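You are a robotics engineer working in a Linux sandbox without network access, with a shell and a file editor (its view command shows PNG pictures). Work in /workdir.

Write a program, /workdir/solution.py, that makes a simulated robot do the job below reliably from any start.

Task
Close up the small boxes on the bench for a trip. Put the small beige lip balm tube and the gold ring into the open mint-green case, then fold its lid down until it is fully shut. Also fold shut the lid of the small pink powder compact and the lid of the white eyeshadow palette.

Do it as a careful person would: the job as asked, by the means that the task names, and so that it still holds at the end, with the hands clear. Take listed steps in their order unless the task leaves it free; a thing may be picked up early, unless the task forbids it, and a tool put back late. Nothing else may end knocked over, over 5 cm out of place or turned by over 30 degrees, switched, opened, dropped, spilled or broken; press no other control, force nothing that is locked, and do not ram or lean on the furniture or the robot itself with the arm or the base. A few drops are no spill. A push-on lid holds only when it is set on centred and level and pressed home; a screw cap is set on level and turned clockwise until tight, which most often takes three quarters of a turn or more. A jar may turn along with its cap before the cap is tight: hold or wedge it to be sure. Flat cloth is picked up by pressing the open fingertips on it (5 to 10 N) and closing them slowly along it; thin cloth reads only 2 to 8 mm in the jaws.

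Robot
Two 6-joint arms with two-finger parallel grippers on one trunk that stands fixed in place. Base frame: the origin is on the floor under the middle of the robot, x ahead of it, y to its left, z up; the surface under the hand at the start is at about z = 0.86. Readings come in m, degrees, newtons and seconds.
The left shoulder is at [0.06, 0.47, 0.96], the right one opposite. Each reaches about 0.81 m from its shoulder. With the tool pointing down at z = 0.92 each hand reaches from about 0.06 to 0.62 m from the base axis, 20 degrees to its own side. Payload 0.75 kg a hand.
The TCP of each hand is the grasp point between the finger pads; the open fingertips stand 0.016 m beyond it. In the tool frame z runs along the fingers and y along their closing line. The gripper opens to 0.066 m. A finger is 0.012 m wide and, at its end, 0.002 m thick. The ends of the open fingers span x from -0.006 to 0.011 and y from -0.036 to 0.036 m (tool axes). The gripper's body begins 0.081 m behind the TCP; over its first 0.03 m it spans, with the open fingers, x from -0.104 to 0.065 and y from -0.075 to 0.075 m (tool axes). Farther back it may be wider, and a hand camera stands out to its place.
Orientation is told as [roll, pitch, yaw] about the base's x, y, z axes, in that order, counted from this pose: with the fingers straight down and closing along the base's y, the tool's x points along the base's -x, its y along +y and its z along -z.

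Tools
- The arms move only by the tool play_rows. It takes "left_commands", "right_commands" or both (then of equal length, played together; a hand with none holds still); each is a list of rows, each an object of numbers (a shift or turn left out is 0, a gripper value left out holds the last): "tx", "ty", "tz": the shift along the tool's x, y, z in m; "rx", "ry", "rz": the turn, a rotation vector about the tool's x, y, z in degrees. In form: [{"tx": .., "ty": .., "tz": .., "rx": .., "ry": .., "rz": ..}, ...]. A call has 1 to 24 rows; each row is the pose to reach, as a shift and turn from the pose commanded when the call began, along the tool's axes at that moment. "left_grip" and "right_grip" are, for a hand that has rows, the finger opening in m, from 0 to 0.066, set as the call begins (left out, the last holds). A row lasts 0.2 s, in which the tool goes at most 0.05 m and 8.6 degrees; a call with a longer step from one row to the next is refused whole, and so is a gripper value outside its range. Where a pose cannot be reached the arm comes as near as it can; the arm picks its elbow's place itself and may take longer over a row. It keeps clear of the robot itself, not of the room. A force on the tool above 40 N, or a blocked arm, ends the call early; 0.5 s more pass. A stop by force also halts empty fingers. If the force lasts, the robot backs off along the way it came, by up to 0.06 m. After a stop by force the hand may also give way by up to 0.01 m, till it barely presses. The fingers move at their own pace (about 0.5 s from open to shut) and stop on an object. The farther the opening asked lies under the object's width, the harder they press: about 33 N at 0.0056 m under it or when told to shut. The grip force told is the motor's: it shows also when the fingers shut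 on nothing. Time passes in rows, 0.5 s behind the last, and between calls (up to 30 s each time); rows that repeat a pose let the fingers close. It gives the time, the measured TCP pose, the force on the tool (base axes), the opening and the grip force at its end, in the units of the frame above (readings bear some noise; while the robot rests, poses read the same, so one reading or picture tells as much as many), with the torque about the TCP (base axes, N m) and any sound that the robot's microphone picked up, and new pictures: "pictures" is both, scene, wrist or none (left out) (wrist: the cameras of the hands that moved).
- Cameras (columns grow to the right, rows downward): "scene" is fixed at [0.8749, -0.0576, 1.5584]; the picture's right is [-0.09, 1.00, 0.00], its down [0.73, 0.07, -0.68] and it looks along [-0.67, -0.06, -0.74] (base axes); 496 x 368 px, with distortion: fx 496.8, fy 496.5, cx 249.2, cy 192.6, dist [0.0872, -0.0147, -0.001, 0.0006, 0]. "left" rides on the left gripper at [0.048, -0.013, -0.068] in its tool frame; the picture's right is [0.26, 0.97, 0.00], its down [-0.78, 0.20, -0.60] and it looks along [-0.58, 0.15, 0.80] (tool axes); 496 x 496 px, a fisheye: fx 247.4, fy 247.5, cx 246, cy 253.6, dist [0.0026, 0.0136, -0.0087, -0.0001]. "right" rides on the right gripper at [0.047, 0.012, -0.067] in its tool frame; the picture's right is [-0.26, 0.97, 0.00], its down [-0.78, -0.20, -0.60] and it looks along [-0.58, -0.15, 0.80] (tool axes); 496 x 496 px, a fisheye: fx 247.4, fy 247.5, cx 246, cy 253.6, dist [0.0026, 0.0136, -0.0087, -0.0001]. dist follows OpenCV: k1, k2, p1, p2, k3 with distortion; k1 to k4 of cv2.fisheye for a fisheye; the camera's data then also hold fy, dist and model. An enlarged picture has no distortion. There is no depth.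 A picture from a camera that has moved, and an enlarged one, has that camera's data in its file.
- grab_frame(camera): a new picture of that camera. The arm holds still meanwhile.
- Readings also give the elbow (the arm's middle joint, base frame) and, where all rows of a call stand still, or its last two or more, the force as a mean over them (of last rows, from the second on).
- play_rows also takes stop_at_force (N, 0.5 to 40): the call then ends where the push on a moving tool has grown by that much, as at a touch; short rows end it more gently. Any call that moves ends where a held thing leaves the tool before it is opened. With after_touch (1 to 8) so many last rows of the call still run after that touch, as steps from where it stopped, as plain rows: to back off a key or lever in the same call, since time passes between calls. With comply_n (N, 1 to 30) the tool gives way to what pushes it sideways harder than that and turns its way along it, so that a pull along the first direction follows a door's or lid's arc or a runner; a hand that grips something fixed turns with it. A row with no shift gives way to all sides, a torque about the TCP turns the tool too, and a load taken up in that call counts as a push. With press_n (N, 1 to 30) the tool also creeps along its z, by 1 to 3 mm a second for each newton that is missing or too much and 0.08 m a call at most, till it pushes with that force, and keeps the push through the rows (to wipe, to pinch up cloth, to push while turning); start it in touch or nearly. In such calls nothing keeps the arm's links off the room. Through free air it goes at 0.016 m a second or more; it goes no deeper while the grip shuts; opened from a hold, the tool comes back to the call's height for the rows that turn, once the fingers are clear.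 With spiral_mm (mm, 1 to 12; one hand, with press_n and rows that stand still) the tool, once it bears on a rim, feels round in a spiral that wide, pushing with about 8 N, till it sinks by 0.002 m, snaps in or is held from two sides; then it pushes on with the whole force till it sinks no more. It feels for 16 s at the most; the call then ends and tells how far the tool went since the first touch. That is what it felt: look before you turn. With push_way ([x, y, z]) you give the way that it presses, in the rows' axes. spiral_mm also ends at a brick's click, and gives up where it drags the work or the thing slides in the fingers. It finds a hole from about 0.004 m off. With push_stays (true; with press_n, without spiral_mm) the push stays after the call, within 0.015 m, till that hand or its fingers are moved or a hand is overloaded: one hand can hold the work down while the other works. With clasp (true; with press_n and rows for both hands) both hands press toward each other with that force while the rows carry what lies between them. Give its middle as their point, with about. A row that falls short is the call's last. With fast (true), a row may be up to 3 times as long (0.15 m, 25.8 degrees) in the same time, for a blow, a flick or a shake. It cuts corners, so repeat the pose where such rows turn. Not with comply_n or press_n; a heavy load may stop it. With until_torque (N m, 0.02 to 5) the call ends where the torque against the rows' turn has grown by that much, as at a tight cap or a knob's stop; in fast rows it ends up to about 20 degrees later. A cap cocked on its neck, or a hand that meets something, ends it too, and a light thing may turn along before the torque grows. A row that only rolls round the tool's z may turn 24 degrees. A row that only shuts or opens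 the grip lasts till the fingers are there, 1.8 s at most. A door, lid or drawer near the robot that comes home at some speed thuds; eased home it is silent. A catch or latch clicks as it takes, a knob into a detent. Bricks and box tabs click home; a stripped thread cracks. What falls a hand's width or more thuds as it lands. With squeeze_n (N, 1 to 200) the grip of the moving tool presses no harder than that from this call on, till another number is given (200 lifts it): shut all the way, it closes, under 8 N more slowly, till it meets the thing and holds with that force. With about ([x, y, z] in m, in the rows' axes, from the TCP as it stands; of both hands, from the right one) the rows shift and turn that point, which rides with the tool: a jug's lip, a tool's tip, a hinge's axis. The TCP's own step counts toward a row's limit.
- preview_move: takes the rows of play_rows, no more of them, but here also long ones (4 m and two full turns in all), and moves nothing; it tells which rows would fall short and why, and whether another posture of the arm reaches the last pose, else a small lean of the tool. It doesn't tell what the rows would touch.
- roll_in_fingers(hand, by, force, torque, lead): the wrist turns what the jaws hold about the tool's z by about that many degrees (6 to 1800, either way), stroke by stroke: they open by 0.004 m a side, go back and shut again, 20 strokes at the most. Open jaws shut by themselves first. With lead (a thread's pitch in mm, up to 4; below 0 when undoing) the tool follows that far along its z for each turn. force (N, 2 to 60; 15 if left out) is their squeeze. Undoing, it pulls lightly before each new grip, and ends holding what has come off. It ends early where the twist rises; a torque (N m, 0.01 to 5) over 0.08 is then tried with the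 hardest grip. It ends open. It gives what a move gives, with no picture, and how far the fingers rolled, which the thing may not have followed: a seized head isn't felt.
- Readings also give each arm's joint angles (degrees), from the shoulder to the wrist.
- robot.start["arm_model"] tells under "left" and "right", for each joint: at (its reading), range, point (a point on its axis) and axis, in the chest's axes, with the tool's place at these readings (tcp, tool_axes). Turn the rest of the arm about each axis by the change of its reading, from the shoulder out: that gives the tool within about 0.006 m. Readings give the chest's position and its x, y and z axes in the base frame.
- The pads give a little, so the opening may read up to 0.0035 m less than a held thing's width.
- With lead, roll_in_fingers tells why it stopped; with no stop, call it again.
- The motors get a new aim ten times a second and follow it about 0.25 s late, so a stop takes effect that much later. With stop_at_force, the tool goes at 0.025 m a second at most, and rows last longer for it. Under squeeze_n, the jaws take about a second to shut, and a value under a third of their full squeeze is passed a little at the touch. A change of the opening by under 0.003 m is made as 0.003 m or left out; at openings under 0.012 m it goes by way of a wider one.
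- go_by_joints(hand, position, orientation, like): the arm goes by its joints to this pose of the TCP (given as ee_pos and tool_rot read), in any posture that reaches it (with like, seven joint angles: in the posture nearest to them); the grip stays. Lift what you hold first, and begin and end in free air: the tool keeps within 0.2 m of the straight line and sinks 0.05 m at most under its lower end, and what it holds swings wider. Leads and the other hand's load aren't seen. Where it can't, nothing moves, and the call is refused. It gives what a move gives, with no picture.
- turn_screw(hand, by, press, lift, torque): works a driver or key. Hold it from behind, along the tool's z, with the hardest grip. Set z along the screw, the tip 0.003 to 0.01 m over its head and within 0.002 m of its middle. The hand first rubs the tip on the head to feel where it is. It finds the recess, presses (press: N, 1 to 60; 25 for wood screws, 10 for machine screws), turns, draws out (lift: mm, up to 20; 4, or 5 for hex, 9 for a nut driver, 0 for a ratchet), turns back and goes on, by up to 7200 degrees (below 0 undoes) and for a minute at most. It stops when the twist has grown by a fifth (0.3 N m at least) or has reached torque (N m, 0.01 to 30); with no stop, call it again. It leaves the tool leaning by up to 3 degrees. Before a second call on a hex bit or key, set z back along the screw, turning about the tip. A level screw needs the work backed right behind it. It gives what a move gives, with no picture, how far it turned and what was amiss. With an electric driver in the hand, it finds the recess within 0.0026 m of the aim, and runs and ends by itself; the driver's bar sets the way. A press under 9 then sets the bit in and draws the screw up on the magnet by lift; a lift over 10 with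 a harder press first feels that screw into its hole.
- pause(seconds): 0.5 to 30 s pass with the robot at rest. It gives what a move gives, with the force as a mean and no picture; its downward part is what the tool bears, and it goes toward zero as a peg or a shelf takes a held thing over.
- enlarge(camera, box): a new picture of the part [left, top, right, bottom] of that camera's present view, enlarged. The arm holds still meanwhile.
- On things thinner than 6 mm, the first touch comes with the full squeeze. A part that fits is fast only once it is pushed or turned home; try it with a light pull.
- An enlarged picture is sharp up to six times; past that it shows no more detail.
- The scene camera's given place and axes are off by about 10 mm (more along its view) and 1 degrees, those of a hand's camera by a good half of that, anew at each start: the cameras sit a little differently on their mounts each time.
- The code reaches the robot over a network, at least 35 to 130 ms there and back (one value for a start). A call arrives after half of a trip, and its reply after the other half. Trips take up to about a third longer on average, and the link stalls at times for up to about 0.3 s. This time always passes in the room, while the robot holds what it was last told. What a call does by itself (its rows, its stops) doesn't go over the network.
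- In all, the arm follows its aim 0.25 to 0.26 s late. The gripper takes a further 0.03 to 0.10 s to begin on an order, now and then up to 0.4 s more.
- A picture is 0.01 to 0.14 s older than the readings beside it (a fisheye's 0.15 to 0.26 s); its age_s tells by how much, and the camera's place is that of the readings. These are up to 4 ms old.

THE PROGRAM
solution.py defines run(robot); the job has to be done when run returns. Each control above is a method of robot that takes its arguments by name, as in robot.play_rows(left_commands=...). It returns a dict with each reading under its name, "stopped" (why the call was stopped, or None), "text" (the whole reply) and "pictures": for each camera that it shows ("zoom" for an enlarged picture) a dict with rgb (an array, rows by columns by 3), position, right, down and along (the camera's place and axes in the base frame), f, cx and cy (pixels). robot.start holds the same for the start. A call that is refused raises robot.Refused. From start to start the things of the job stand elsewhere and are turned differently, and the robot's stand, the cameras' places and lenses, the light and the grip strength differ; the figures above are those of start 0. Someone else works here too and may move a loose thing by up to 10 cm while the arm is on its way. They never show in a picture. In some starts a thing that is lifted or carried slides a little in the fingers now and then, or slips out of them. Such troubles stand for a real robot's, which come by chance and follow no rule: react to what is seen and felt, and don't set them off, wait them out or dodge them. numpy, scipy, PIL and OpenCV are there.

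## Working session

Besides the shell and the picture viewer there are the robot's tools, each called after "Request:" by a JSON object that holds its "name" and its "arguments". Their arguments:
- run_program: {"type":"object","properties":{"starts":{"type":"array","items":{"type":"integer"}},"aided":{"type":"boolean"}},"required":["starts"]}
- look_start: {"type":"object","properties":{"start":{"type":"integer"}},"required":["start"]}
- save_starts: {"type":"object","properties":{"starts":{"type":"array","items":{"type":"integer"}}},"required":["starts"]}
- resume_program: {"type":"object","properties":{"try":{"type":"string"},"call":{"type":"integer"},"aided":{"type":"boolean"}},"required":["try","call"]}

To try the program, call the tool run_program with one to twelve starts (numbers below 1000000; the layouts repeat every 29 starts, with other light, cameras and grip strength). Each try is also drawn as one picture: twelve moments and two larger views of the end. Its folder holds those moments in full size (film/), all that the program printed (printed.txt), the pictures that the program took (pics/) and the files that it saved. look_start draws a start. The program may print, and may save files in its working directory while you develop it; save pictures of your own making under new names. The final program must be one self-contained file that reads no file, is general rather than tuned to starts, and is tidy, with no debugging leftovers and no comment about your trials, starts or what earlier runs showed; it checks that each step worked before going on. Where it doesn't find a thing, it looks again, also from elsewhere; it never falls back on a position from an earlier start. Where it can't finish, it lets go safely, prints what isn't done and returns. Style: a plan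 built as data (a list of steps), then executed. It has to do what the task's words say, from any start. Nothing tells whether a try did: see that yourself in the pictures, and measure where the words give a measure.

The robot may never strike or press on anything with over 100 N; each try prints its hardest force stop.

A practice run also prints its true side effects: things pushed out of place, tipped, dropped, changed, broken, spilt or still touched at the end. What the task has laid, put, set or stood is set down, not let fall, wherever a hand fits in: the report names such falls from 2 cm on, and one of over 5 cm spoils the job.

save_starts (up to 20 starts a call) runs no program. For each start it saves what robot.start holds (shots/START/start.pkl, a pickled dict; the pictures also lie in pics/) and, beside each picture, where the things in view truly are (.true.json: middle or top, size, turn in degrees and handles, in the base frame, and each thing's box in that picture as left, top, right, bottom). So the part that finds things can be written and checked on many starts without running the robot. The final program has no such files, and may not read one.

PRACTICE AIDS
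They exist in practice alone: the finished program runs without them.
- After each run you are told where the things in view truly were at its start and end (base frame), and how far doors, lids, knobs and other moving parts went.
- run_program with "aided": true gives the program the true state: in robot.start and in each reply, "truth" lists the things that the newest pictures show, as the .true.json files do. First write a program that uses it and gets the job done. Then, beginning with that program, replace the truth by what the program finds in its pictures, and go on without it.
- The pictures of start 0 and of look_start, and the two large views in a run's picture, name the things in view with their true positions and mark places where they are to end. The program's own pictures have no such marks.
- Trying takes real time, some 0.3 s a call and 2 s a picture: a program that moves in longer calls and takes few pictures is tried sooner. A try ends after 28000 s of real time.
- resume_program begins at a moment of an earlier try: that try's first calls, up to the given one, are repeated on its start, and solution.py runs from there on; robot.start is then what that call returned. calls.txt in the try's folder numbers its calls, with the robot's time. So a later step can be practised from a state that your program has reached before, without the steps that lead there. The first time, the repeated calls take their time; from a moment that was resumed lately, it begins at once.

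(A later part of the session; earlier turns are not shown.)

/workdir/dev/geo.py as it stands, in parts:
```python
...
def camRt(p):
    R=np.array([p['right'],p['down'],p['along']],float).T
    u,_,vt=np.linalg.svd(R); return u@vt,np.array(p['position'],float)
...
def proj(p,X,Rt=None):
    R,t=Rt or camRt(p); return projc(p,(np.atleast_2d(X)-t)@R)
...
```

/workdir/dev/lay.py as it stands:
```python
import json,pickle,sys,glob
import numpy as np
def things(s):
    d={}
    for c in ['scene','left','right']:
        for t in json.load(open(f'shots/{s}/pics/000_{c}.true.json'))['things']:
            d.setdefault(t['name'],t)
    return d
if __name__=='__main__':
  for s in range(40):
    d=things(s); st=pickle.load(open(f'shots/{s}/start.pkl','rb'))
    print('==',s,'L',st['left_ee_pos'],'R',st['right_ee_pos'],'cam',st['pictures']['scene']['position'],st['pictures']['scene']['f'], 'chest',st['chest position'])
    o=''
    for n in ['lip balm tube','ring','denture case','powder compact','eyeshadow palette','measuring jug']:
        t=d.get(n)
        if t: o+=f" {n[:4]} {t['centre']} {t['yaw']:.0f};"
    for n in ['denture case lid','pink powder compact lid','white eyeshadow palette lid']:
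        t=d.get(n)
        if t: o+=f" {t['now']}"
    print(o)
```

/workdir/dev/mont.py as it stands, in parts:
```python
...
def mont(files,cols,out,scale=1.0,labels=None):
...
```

View /workdir/dev/a.png

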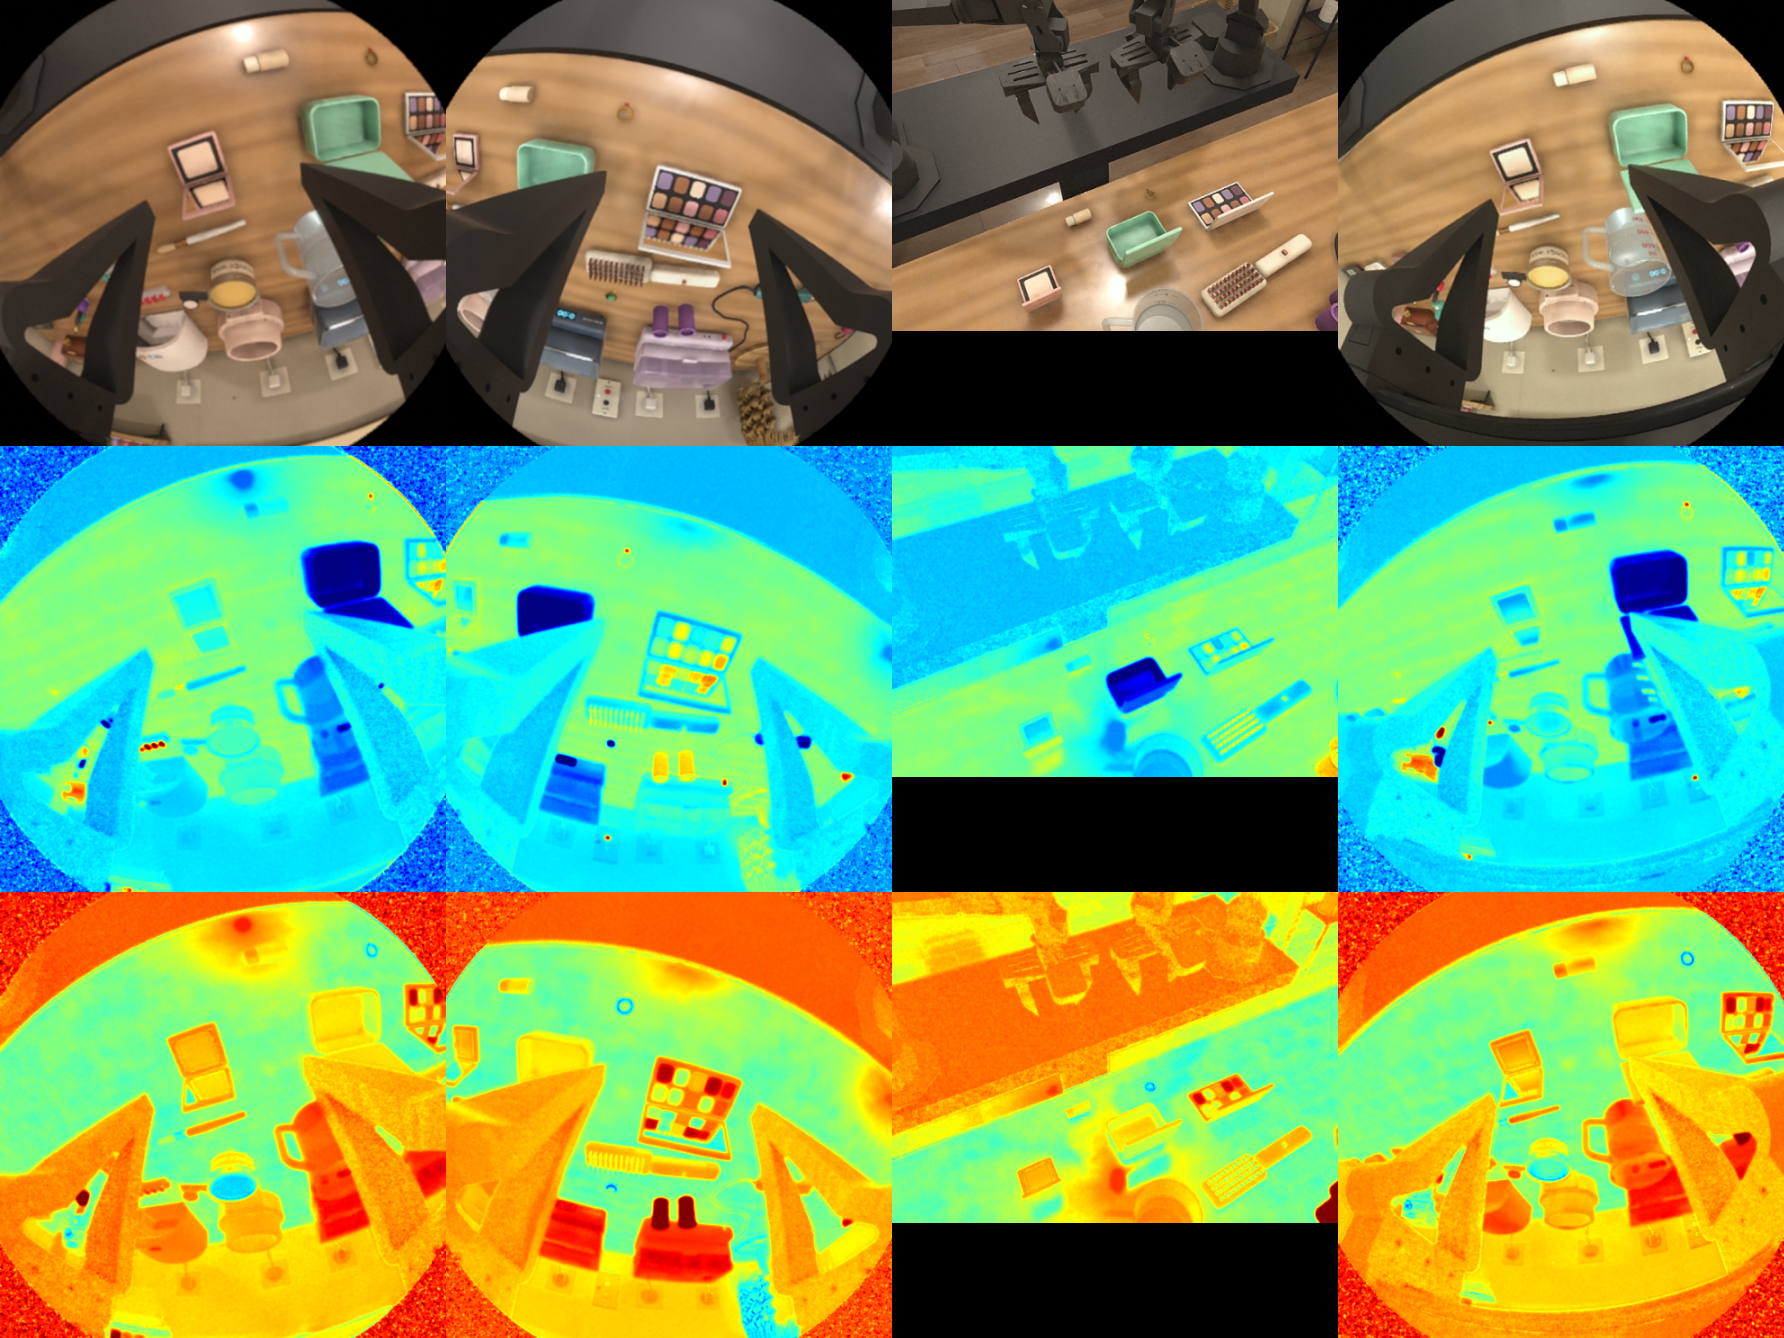

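```bash
cd /workdir; cat > dev/fit0.py <<'E'
import sys; sys.path.insert(0,'dev')
from geo import *
from scipy.ndimage import map_coordinates
from scipy.optimize import least_squares
def rrect(a,b,r,n=5):
    t=np.linspace(0,np.pi/2,n); P=[]
    for k,(sx,sy) in enumerate([(1,1),(-1,1),(-1,-1),(1,-1)]):
        u=t+k*np.pi/2; P.append(np.c_[sx*(a/2-r)+r*np.cos(u),sy*(b/2-r)+r*np.sin(u)])
    return np.vstack(P)
def slab(a,b,r,z0,z1,f0,f1):
    P=[]
    for t in np.linspace(0,np.pi/2,4):
        for f,z in ((f0,z0+f0*(1-np.sin(t))),(f1,z1-f1*(1-np.sin(t)))):
            i=f*(1-np.cos(t)); q=rrect(a-2*i,b-2*i,max(r-i,1e-5)); P.append(np.c_[q,np.full(len(q),z)])
    return np.vstack(P)
D={'case':dict(a=75,b=105,h=40,r=12,f0=2,f1=0.5,la=77,lb=107,lx=0,lr=2,l0=.5,l1=7,lf=2),
   'compact':dict(a=62,b=66,h=10,r=3,f0=2.5,f1=2.5,la=62,lb=66,lx=0,lr=2,l0=.5,l1=5.5,lf=2,ia=52,ib=56,pa=40,pb=44,pr=5),
   'palette':dict(a=70,b=125,h=10,r=3,f0=2.5,f1=2.5,la=70,lb=125,lx=0,lr=2,l0=.5,l1=5.5,lf=2,ia=62,ib=117)}
PIV={'case':(37.5,40),'compact':(31,10),'palette':(35,10)}
OFF={'case':0,'compact':-.2,'palette':.2}
def parts(n,d,ang=100):
    base=slab(d['a'],d['b'],d['r'],0,d['h'],d['f0'],d['f1'])
    lid=slab(d['la'],d['lb'],d['lr'],d['l0'],d['l1'],d['lf'],d['lf'])+[d['lx']-PIV[n][0],0,0]
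    lid=Rot.from_euler('y',ang,degrees=True).apply(lid)+[PIV[n][0],0,PIV[n][1]]
    o={'base':base,'lid':lid}
    if 'ia' in d: q=rrect(d['ia'],d['ib'],0.01); o['inlay']=np.c_[q,np.full(len(q),d['h']+.2)]
    if 'pa' in d: q=rrect(d['pa'],d['pb'],d['pr']); o['pan']=np.c_[q,np.full(len(q),d['h']+.2)]
    return {k:v/1000 for k,v in o.items()}
def feats(p):
    rgb=p['rgb'].astype(np.float32); L=np.log(cv2.blur(rgb,(3,3))+4); a=L[...,0]-L[...,1]; b=L[...,2]-L[...,1]
    m=(a>0.15)&(a<.45)&(b<-0.25)&(rgb[...,1]>50); w=np.median(rgb[m],axis=0); n=rgb/w
    r,g,b=n[...,0],n[...,1],n[...,2]
    F={'green':(g-r)/0.6,'pale':(b-(r+g)/2)/0.35,'light':(r+g+b)/3/0.8}
    F['dark']=-F['light']
    fm=np.zeros(rgb.shape[:2],np.uint8)
    if p.get('model')=='fisheye':
        dk=(cv2.blur(F['light']*.8,(3,3))<0.5).astype(np.uint8); dk=cv2.morphologyEx(dk,cv2.MORPH_OPEN,np.ones((9,9),np.uint8))
        fm=cv2.dilate(dk,np.ones((11,11),np.uint8))
    F['mask']=fm
    return F
def gno(X,c,ref):
    z=ref-c; z/=np.linalg.norm(z); x=np.cross(z,[0.1,0.9,0.2]); x/=np.linalg.norm(x); y=np.cross(z,x)
    Y=X-c; return (np.c_[Y@x,Y@y]/(Y@z)[:,None]*1000).astype(np.float32)
def samples(n,P,cpos,step=0.002):
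    out=[]; ref=P['base'].mean(0); H={}
    for k,X in P.items():
        g=gno(X,cpos,ref); i=cv2.convexHull(g,returnPoints=False)[:,0]; H[k]=(i,g[i])
    for k,(i,g) in H.items():
        X=P[k]; j=np.roll(i,-1); l=np.linalg.norm(X[j]-X[i],axis=1); cs=np.r_[0,np.cumsum(l)]
        s=np.arange(step/2,cs[-1],step); e=np.searchsorted(cs,s)-1; t=(s-cs[e])/l[e]
        Q=X[i[e]]*(1-t[:,None])+X[j[e]]*t[:,None]; q=gno(Q,cpos,ref)
        other={'base':'lid','lid':'base'}.get(k,'lid')
        ok=np.array([cv2.pointPolygonTest(H[other][1],(float(a),float(b)),True)<-(8 if k in('base','lid') else 0)*0.2/np.linalg.norm(cpos-ref) for a,b in q])
        f={'inlay':'dark','pan':'light'}.get(k,'green' if n=='case' else 'pale')
        out.append((k,f,i[e][ok],j[e][ok],t[ok]))
    return out
def search(F,f,uv,nrm,L,thr=0.25):
    s=np.arange(-L-3,L+3.01,0.5); pts=uv[:,None]+nrm[:,None]*s[None,:,None]
    pr=map_coordinates(F[f],[pts[...,1],pts[...,0]],order=1,mode='nearest')
    from scipy.ndimage import gaussian_filter1d as gf
    g=-gf(pr,2.0,axis=1,order=1)*7
    w=np.exp(-0.5*(s/(L*1.0))**2); w[np.abs(s)>L]=0
    k=np.clip((g*w).argmax(1),1,len(s)-2); r=np.arange(len(k)); a,b,c=g[r,k-1],g[r,k],g[r,k+1]
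    off=s[k]+0.5*np.clip(0.5*(a-c)/np.minimum(a-2*b+c,-1e-6),-1,1)
    h,wd=F[f].shape; q=uv+nrm*off[:,None]
    ok=(b>thr)&(b>=a)&(b>=c)&(q[:,0]>3)&(q[:,0]<wd-4)&(q[:,1]>3)&(q[:,1]<h-4)
    ok&=F['mask'][np.clip(q[:,1].round().astype(int),0,h-1),np.clip(q[:,0].round().astype(int),0,wd-1)]==0
    return q,ok
def pose(p,x):
    R,t=camRt(p); return Rot.from_rotvec(x[:3],degrees=True).as_matrix()@R,t+x[3:6]/1000
def world(c,D): return {n:{k:v+[c[0],c[1]+OFF[n],.86] for k,v in parts(n,D[n]).items()} for n in D}
def corr(p,F,x,W,L):
    Rt=pose(p,x); C=[]
    for n,P in W.items():
        v=(P['base'].mean(0)-Rt[1])@Rt[0]
        if v[2]/np.linalg.norm(v)<0.35: continue
        for k,f,i,j,t in samples(n,P,Rt[1]):
            if len(t)<2: continue
            X=P[k]; Q=X[i]*(1-t[:,None])+X[j]*t[:,None]; T=X[j]-X[i]; T/=np.linalg.norm(T,axis=1)[:,None]
            uv=proj(p,Q,Rt); d=proj(p,Q+T*1e-4,Rt)-uv; d/=np.linalg.norm(d,axis=1)[:,None]; nr=np.c_[d[:,1],-d[:,0]]
            q,ok=search(F,f,uv,nr,L); C.append((n,k,i[ok],j[ok],t[ok],q[ok],nr[ok]))
    return C
def resid(p,x,W,C):
    Rt=pose(p,x)
    return np.concatenate([((proj(p,W[n][k][i]*(1-t[:,None])+W[n][k][j]*t[:,None],Rt)-q)*nr).sum(1) for n,k,i,j,t,q,nr in C])
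def fitcam(p,W,x0=None,Ls=(25,20,15,10,6,4,3,3)):
    F=feats(p); x=np.zeros(6) if x0 is None else x0.copy(); xp=x.copy()
    for L in Ls:
        C=corr(p,F,x,W,L)
        w=(np.array([1,1,1,1,1,1.])*L/3 if L>4 else np.array([.05]*3+[.02]*3))
        x=least_squares(lambda y:np.r_[resid(p,y,W,C),(y-xp)*w*np.array([1,1,1,2,2,2])],x,loss='cauchy',f_scale=max(L/4,.6),max_nfev=10).x
    r=resid(p,x,W,C); return x,C,r
def overlay(p,x,W,s=1):
    im=cv2.resize(p['rgb'][...,::-1].copy(),None,fx=s,fy=s,interpolation=cv2.INTER_CUBIC); Rt=pose(p,x)
    for n,P in W.items():
        v=(P['base'].mean(0)-Rt[1])@Rt[0]
        if v[2]/np.linalg.norm(v)<0.35: continue
        for k,f,i,j,t in samples(n,P,Rt[1]):
            for u in proj(p,P[k][i]*(1-t[:,None])+P[k][j]*t[:,None],Rt):
                cv2.circle(im,tuple(np.round(((u+.5)*s-.5)*16).astype(int)),14,(255,0,0),-1,cv2.LINE_AA,4)
    return im
E
cat > dev/t4.py <<'E'
from fit0 import *; from mont import mont
log=pickle.load(open('runs/003_start1/log.pkl','rb'))
W=world([.35,-.1],D); V=[]; ims=[]
for k,(tag,r) in enumerate(log):
    if tag=='g':
        p=r['pictures']['right']; x,C,res=fitcam(p,W,np.array([-2.5,-2.,0,0,0,0])); print(np.round(x,1),len(res),np.median(np.abs(res)).round(2)); ims.append(overlay(p,x,W)); V.append((p,x))
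        p=log[k+1][1]['pictures']['zoom']; x,C,res=fitcam(p,W,x,(8,6,4,3)); print('  z',np.round(x,1),len(res),np.median(np.abs(res)).round(2)); ims.append(overlay(p,x,W)); V.append((p,x))
for k in (0,2):
    p=log[k][1]['pictures']['zoom']; x,C,res=fitcam(p,W,None if k==0 else x,(40,30,20,10,6,5,5)); print('  s',np.round(x,1),len(res),np.median(np.abs(res)).round(2)); ims.append(overlay(p,x,W)); V.append((p,x))
pickle.dump(V,open('dev/V.pkl','wb'))
mont([ims[i] for i in (0,3,6,7,12,13)],3,'dev/a.png')
E
PYTHONPATH=dev python3 dev/t4.py
```

```text
Traceback (most recent call last):
  File "/workdir/dev/t4.py", line 1, in <module>
    from fit0 import *; from mont import mont
    ^^^^^^^^^^^^^^^^^^
  File "/workdir/dev/fit0.py", line 2, in <module>
    from geo import *
  File "/workdir/dev/geo.py", line 1, in <module>
    import numpy as np, cv2, pickle, json
ModuleNotFoundError: No module named 'cv2'
```

View /workdir/dev/a.png

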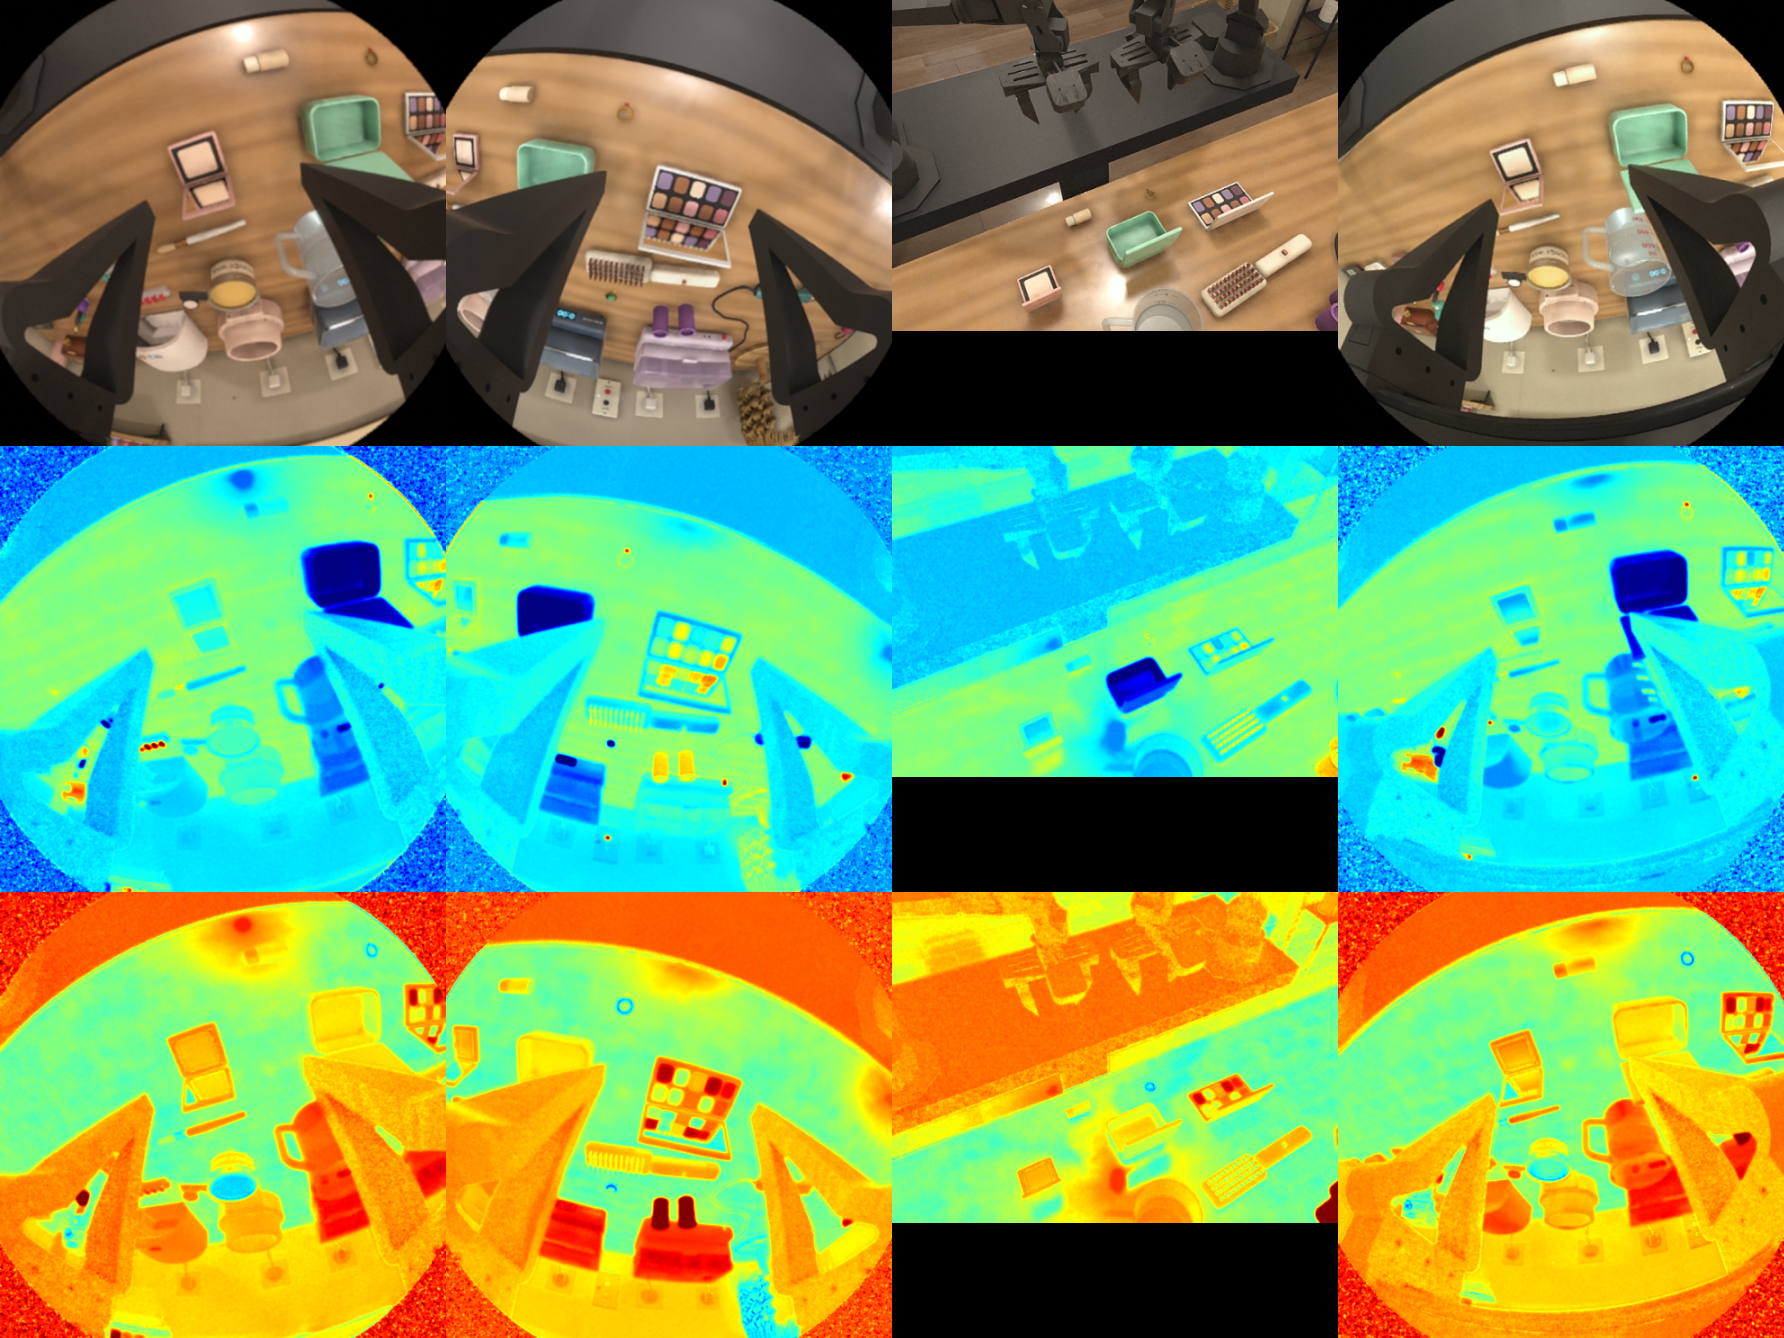

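```bash
cd /workdir; rm dev/a.png; python3 dev/t4.py
```

```text
[-2.5 -1.9  2.1  0.7 -7.  -9.8] 396 0.34
  z [-2.3 -2.   1.6 -0.4 -7.1 -9.8] 303 0.35
[ -2.2  -1.4   3.2   5.9  -9.1 -10.3] 373 0.36
  z [-2.7 -0.8  2.7  7.3 -6.8 -9.6] 270 0.51
[ -2.   -0.8   3.5   6.7 -11.3  -5.3] 210 0.3
  z [ -1.8  -1.5   3.2   3.6 -10.6  -5.9] 177 0.31
[-2.3 -1.6  1.2  3.1 -4.5 -5.1] 852 0.36
  z [-2.7 -1.1  0.6  4.1 -2.1 -6.5] 188 0.31
[-2.2  0.9  1.4 10.6 -3.2 -1.2] 340 0.24
  z [ -1.7  -3.2   0.8  -0.   -3.7 -10.9] 162 0.28
[-2.2 -1.7  0.5  3.4 -2.5 -6.3] 523 0.4
  z [ -2.2  -3.1   0.1  -1.3  -1.9 -10.3] 305 0.25
  s [ -0.5   0.   -0.3 -18.6  -0.1  -9.7] 752 0.39
  s [-0.8  0.5  0.1  0.8 -0.1 -9.6] 392 1.02
```

```bash
cd /workdir; cat > dev/t5.py <<'E'
from fit0 import *; from mont import mont
import copy
from lay import things
V=[(p,x,[.35,-.1]) for p,x in pickle.load(open('dev/V.pkl','rb'))]
for s in (1,5,8,9,13,14,21,22,24,25,26,31):
    p=pickle.load(open(f'shots/{s}/start.pkl','rb'))['pictures']['scene']; c=things(s)['denture case']['centre']
    x,C,res=fitcam(p,world(c,D),None,(20,15,10,6,4,3,3)); print(s,np.round(x,1),len(res),np.median(np.abs(res)).round(2))
    if np.median(np.abs(res))<.4: V.append((p,x,c))
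keys=[(n,k) for n in D for k in D[n] if k not in('a','b','h')]
Fs=[feats(p) for p,_,_ in V]; X=[x for _,x,_ in V]; D0=copy.deepcopy(D)
for it in range(8):
    Cs=[corr(p,F,x,world(c,D),5 if p.get('model') is None else 3) for (p,_,c),F,x in zip(V,Fs,X)]
    def allres(Dd):
        Wc={}
        return [resid(p,x,Wc.setdefault(tuple(c),None) or Wc.__setitem__(tuple(c),world(c,Dd)) or Wc[tuple(c)],C) for (p,_,c),x,C in zip(V,X,Cs)]
    r0=allres(D); N=len(keys); J=np.zeros((sum(map(len,r0)),N+6*len(V))); r=np.concatenate(r0)
    for i,(n,k) in enumerate(keys):
        Dd=copy.deepcopy(D); Dd[n][k]+=0.01; J[:,i]=(np.concatenate(allres(Dd))-r)/0.01
    o=0
    for v,((p,_,c),x,C) in enumerate(zip(V,X,Cs)):
        W=world(c,D)
        for j in range(6):
            y=x.copy(); y[j]+=0.01; J[o:o+len(r0[v]),N+6*v+j]=(resid(p,y,W,C)-r0[v])/0.01
        o+=len(r0[v])
    w=1/(1+(r/0.5)**2); H=J.T@(J*w[:,None]); g=J.T@(w*r)
    H[range(N),range(N)]+=1; g[:N]+=np.array([D[n][k]-D0[n][k] for n,k in keys]); H+=np.eye(len(H))*0.01
    d=-np.linalg.solve(H,g)
    for i,(n,k) in enumerate(keys): D[n][k]=round(float(D[n][k]+d[i]),2)
    for n in D:
        for k in('r','f0','f1','lr','lf'): D[n][k]=max(D[n][k],0.2)
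    X=[x+d[N+6*v:N+6*v+6] for v,x in enumerate(X)]
    print(np.median(np.abs(r)).round(3),len(r))
print(D); pickle.dump(D,open('dev/D.pkl','wb'))
for x in X[:14]: print(np.round(x,1))
mont([overlay(V[i][0],X[i],world(V[i][2],D),1.3) for i in (3,7,6,12,13,11)],3,'dev/a.png')
E
time python3 dev/t5.py
```

```text
1 [ -0.7  -0.8  -0.5 -25.    5.  -21.6] 955 0.36
5 [-0.9 -1.   0.4  5.4 -4.5 -1.5] 821 0.22
8 [ -0.7  -1.    1.1  13.7   4.1 -21.4] 1015 0.52
9 [ -0.1   0.3  -0.7   3.9  -4.2 -10.8] 831 0.32
13 [-0.5 -0.1  1.  21.9 -4.2 -2.1] 883 0.39
14 [ -0.6  -0.7  -0.6   2.4   0.5 -13.7] 706 0.28
21 [ -0.5  -0.6  -0.5 -13.2   9.5 -11.2] 617 0.38
22 [  0.    0.   -0.3  -2.1  -5.5 -11.7] 812 0.41
24 [ -0.3  -1.1   0.6  -6.6   3.7 -14.1] 872 0.35
25 [-0.1 -0.1  0.4 -6.  -3.7  4.7] 810 0.21
26 [  0.    0.1   1.6  37.6  13.9 -13. ] 870 0.43
31 [ 0.5 -0.3 -0.7 -7.6  1.5 -1.6] 819 0.21
0.343 12791
0.18 14335
0.165 14977
0.158 14931
0.157 14934
0.156 14946
0.157 14952
0.156 14956
{'case': {'a': 75, 'b': 105, 'h': 40, 'r': 14.15, 'f0': 7.69, 'f1': 0.87, 'la': 77.23, 'lb': 107.14, 'lx': -2.13, 'lr': 3.06, 'l0': 0.81, 'l1': 7.51, 'lf': 2.41}, 'compact': {'a': 62, 'b': 66, 'h': 10, 'r': 3.41, 'f0': 3.54, 'f1': 2.93, 'la': 63.1, 'lb': 65.52, 'lx': -1.75, 'lr': 1.86, 'l0': -0.12, 'l1': 5.31, 'lf': 1.35, 'ia': 53.49, 'ib': 57.68, 'pa': 41.56, 'pb': 44.26, 'pr': 4.58}, 'palette': {'a': 70, 'b': 125, 'h': 10, 'r': 3.97, 'f0': 4.43, 'f1': 1.69, 'la': 71.52, 'lb': 124.31, 'lx': -2.04, 'lr': 2.07, 'l0': -0.17, 'l1': 5.3, 'lf': 1.53, 'ia': 61.17, 'ib': 116.54}}
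[-2.6 -0.4  1.6  4.4 -5.6 -3.7]
[-2.8 -0.   1.4  5.6 -5.  -4. ]
[-2.6 -0.2  2.2  5.9 -6.1 -3.8]
[-2.6 -0.1  2.   5.9 -5.8 -3.9]
[-1.9 -0.5  2.4  8.  -7.3 -2.8]
[-2.2 -0.8  2.1  6.4 -5.7 -3.4]
[-2.3 -1.3  1.2  4.6 -4.2 -4.7]
[-2.4 -1.1  1.1  4.9 -4.2 -4.6]
[-2.  -1.7  1.4  4.  -4.4 -5. ]
[-1.8 -1.6  1.6  3.3 -5.6 -4.2]
[-2.  -1.8  0.8  3.7 -4.2 -5.1]
[-1.9 -1.7  0.8  3.4 -4.8 -4.9]
[-0.6  0.4  0.3 -7.3 -6.6 -5.6]
[-0.6  0.3  0.2 -7.7 -4.6 -7.3]
real	0m13.504s
user	0m14.371s
sys	0m0.212s
```

View /workdir/dev/a.png

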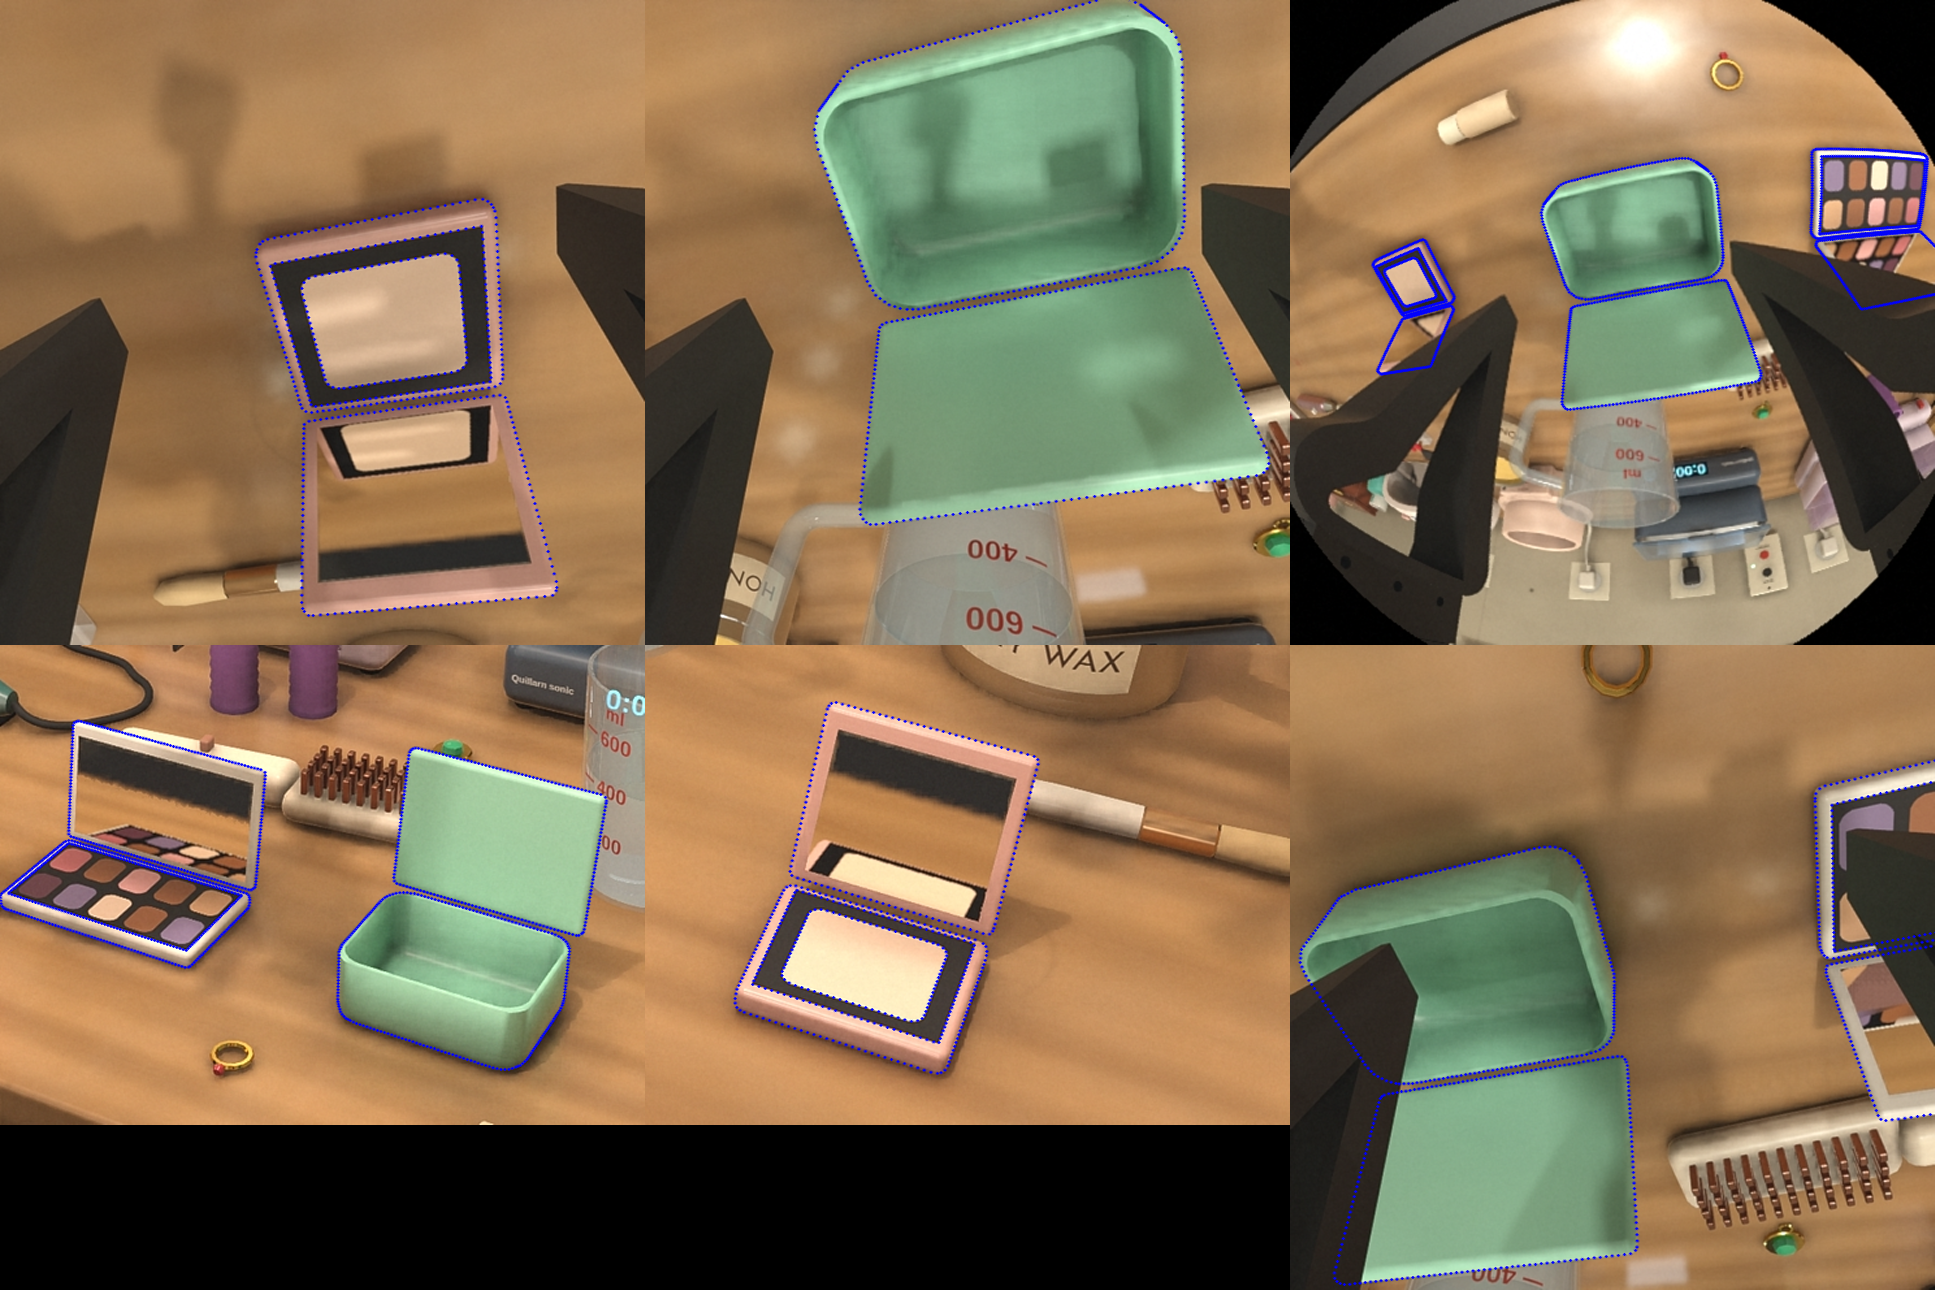

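```bash
cd /workdir
cat > dev/t6.py <<'E'
from fit0 import *
D=pickle.load(open('dev/D.pkl','rb'))
out={}
for run,c in (('004_start1',[.35,-.1]),('004_start29',[.5,-.1])):
    log=pickle.load(open(f'runs/{run}/log.pkl','rb')); W=world(c,D)
    for tag,r in log:
        if tag!='g': continue
        h=list(r['pictures'])[0]; p=r['pictures'][h]; best=None
        prev=out.get((run,h),[])
        for x0 in ([prev[-1][1]] if prev else [])+[np.array([a,b,0,0,0,0.]) for a,b in ((0,0),(3,3),(-3,3),(3,-3),(-3,-3))]:
            try: x,C,res=fitcam(p,W,x0)
            except Exception as e: continue
            sc=(np.abs(res)<.5).sum()
            if best is None or sc>best[0]: best=(sc,x,len(res))
            if sc>0.8*len(res) and sc>250: break
        out.setdefault((run,h),[]).append((r,best[1],best[0],best[2]))
        print(run[4:],h[0],np.round(r[h+'_ee_pos'],2),np.round(r[h+'_tool_rot']),np.round(best[1],1),best[0],best[2])
pickle.dump(out,open('dev/poses.pkl','wb'))
E
time python3 dev/t6.py
```

```text
start1 r [ 0.31 -0.1   1.08] [-0. -0.  0.] [-2.2 -1.3  0.6  4.8 -5.1 -2.7] 823 1058
start1 r [ 0.33 -0.3   1.02] [ 0.  0. -0.] [-2.9  0.   1.5  5.1 -4.7 -5.5] 483 528
start1 r [ 0.33 -0.2   1.03] [  0. -21.   0.] [-2.4 -1.5  1.3  6.4 -6.3 -0.9] 665 742
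start1 r [ 0.39 -0.2   1.05] [-0. 20. -0.] [-2.8 -0.3  0.9  2.2 -1.7 -5.8] 601 687
start1 r [ 0.32 -0.1   1.02] [ 0. -0. -0.] [-2.8 -0.6  1.2  6.5 -3.3 -8.1] 842 1008
start1 r [ 0.32 -0.1   1.02] [  0. -18.   0.] [-2.1 -1.5  1.1  7.3 -3.9 -2.1] 906 1067
start1 r [ 0.27 -0.18  1.  ] [ 0. -0. 45.] [-2.8 -1.2  1.6  9.  -0.5 -2.6] 823 935
start1 r [ 0.27 -0.18  1.  ] [ 0.  0. 90.] [-3.  -0.9  1.5  8.5  2.9 -0.6] 777 917
start1 r [ 0.27 -0.18  1.  ] [  0. -18.  90.] [-3.3 -0.2  2.3  9.1  3.9 -1.3] 527 677
start1 r [ 0.27 -0.1   1.02] [-0.  0. -0.] [-1.9 -1.7  1.3  5.2 -5.5 -1.7] 529 606
start1 r [ 0.29 -0.02  1.02] [ -0.   0. -60.] [-1.9 -2.1  0.9 -1.8 -4.7 -5.2] 784 906
start1 r [ 0.29 -0.02  1.02] [0. 0. 0.] [-2.1 -1.3  0.6  4.7 -3.9 -4.4] 645 757
start1 l [0.31 0.02 1.09] [ 0. -1.  0.] [ 0.  -1.1  0.6 -4.7  0.1 -0.1] 852 952
start1 l [0.33 0.1  1.02] [-0.  0.  0.] [ 0.9 -1.2 -0.2 -4.9 -1.7 -5.4] 609 703
start1 l [0.33 0.   1.03] [  0. -20.   0.] [-0.5 -1.4  0.1 -3.9  1.4  4.5] 806 887
start1 l [ 0.35 -0.    1.04] [-0. -6.  0.] [ 0.2 -1.5  0.4 -5.9 -1.1 -0.4] 745 866
start1 l [ 0.35 -0.    1.02] [ 1. -6. -0.] [ 0.2 -1.2  0.4 -4.7 -0.7 -1.8] 687 819
start1 l [ 0.35 -0.    1.03] [-0. -7. -0.] [ 0.  -1.2  0.5 -4.6 -0.4 -0.3] 763 889
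start1 l [ 0.27 -0.02  1.  ] [ -0.  -0. -45.] [ 0.6 -1.4  0.5 -1.  -0.7 -8. ] 853 981
start1 l [ 0.27 -0.02  1.  ] [ -0.   0. -90.] [-0.5 -1.4  0.2 -0.5 -0.5  0.1] 737 809
start1 l [ 0.27 -0.02  1.  ] [  0. -18. -90.] [-0.4 -1.4  0.1  1.9 -1.1  0.2] 616 701
start1 l [ 0.27 -0.07  1.03] [ -5.  -8. -32.] [-0.3 -1.2  0.3 -2.9  1.   0.7] 691 776
start1 l [ 0.27 -0.07  1.03] [ -5.  -8. -30.] [-0.3 -1.2  0.2 -3.   0.7 -0.5] 697 765
start1 l [ 0.27 -0.07  1.03] [ -5.  -8. -30.] [-0.3 -1.2  0.5 -3.1  0.6 -0.5] 693 774
start29 r [ 0.43 -0.12  1.08] [ 0. -0.  0.] [-2.  -5.  -5.8 -6.9 19.1 -0. ] 781 912
start29 r [ 0.48 -0.3   1.02] [ 0.  0. -0.] [-4.1 -4.3 -3.3 -5.  12.2 -2.1] 509 565
start29 r [ 0.48 -0.2   1.03] [  0. -21.   0.] [-1.1 -5.  -2.3 -8.5 13.1  2.8] 734 810
start29 r [ 0.51 -0.2   1.05] [ 1.  2. -0.] [-3.3 -4.7 -5.2 -6.1 16.7  0.5] 644 719
start29 r [ 0.47 -0.11  1.03] [ 0. -0.  0.] [-3.4 -4.1 -5.2 -7.2 17.8 -6.8] 806 960
start29 r [ 0.47 -0.1   1.02] [ -0. -18.  -0.] [-0.7 -5.  -2.8 -9.3 15.6  0.1] 999 1103
start29 r [ 0.42 -0.18  1.  ] [ 0.  0. 45.] [-2.4 -5.6 -3.1 -8.  12.   1.5] 699 793
start29 r [ 0.42 -0.18  1.01] [-0. -0. 90.] [-2.5 -5.  -3.1 -7.4  7.4  6.3] 881 1032
start29 r [ 0.42 -0.18  1.  ] [  0. -18.  90.] [-3.3 -2.8 -2.8 -5.3  5.2  3.1] 607 741
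start29 r [ 0.42 -0.1   1.02] [-0. -0. -0.] [-1.9 -5.9 -4.1 -9.7 14.3  1.8] 732 790
start29 r [ 0.43 -0.07  1.02] [ -0.   0. -26.] [-2.1 -5.1 -5.  -6.6 16.9 -2.2] 790 871
start29 r [ 0.43 -0.06  1.02] [ -0.  -0. -25.] [-1.8 -5.4 -5.3 -6.5 17.6  0.1] 791 868
start29 l [0.4  0.09 1.09] [ 0. -0. -0.] [-0.2  0.6  1.9  3.2  5.4 -5.9] 640 682
start29 l [0.44 0.1  1.05] [ 0.  0. -0.] [ 0.   0.6  1.9  2.   5.1 -6.3] 663 694
start29 l [0.44 0.09 1.05] [ 0. -2. -0.] [-0.3  0.6  2.   3.2  5.1 -6. ] 701 737
start29 l [0.45 0.09 1.05] [-0. -2. -0.] [-0.3  0.5  2.   3.2  5.1 -6.1] 668 714
start29 l [0.44 0.09 1.04] [-0. -2. -0.] [-0.3  0.7  2.   3.6  5.5 -6. ] 666 725
start29 l [0.44 0.09 1.04] [-0. -2. -0.] [-0.4  0.5  2.   3.2  5.3 -5.2] 661 708
start29 l [0.44 0.08 1.04] [-0. -2. -4.] [-0.3  0.6  2.3  4.3  4.4 -6.3] 621 632
start29 l [0.44 0.07 1.01] [  1.  -1. -16.] [-0.2  0.7  1.9  4.6  4.9 -6.7] 526 549
start29 l [ 0.42 -0.02  1.01] [  1. -18. -91.] [-0.1  0.   2.3  4.5 -7.2 -2.4] 453 530
start29 l [ 0.42 -0.02  1.  ] [ -0. -18. -88.] [ 0.7  0.8  2.1  4.7 -7.3 -8.9] 573 697
start29 l [ 0.42 -0.03  0.99] [ -2. -17. -83.] [-0.1 -0.1  1.8  5.  -6.2 -3.4] 603 729
start29 l [ 0.42 -0.03  1.  ] [ -1. -18. -82.] [ 0.1  0.1  2.1  4.9 -6.9 -5.3] 639 754
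real	0m13.246s
user	0m13.141s
sys	0m0.292s
```

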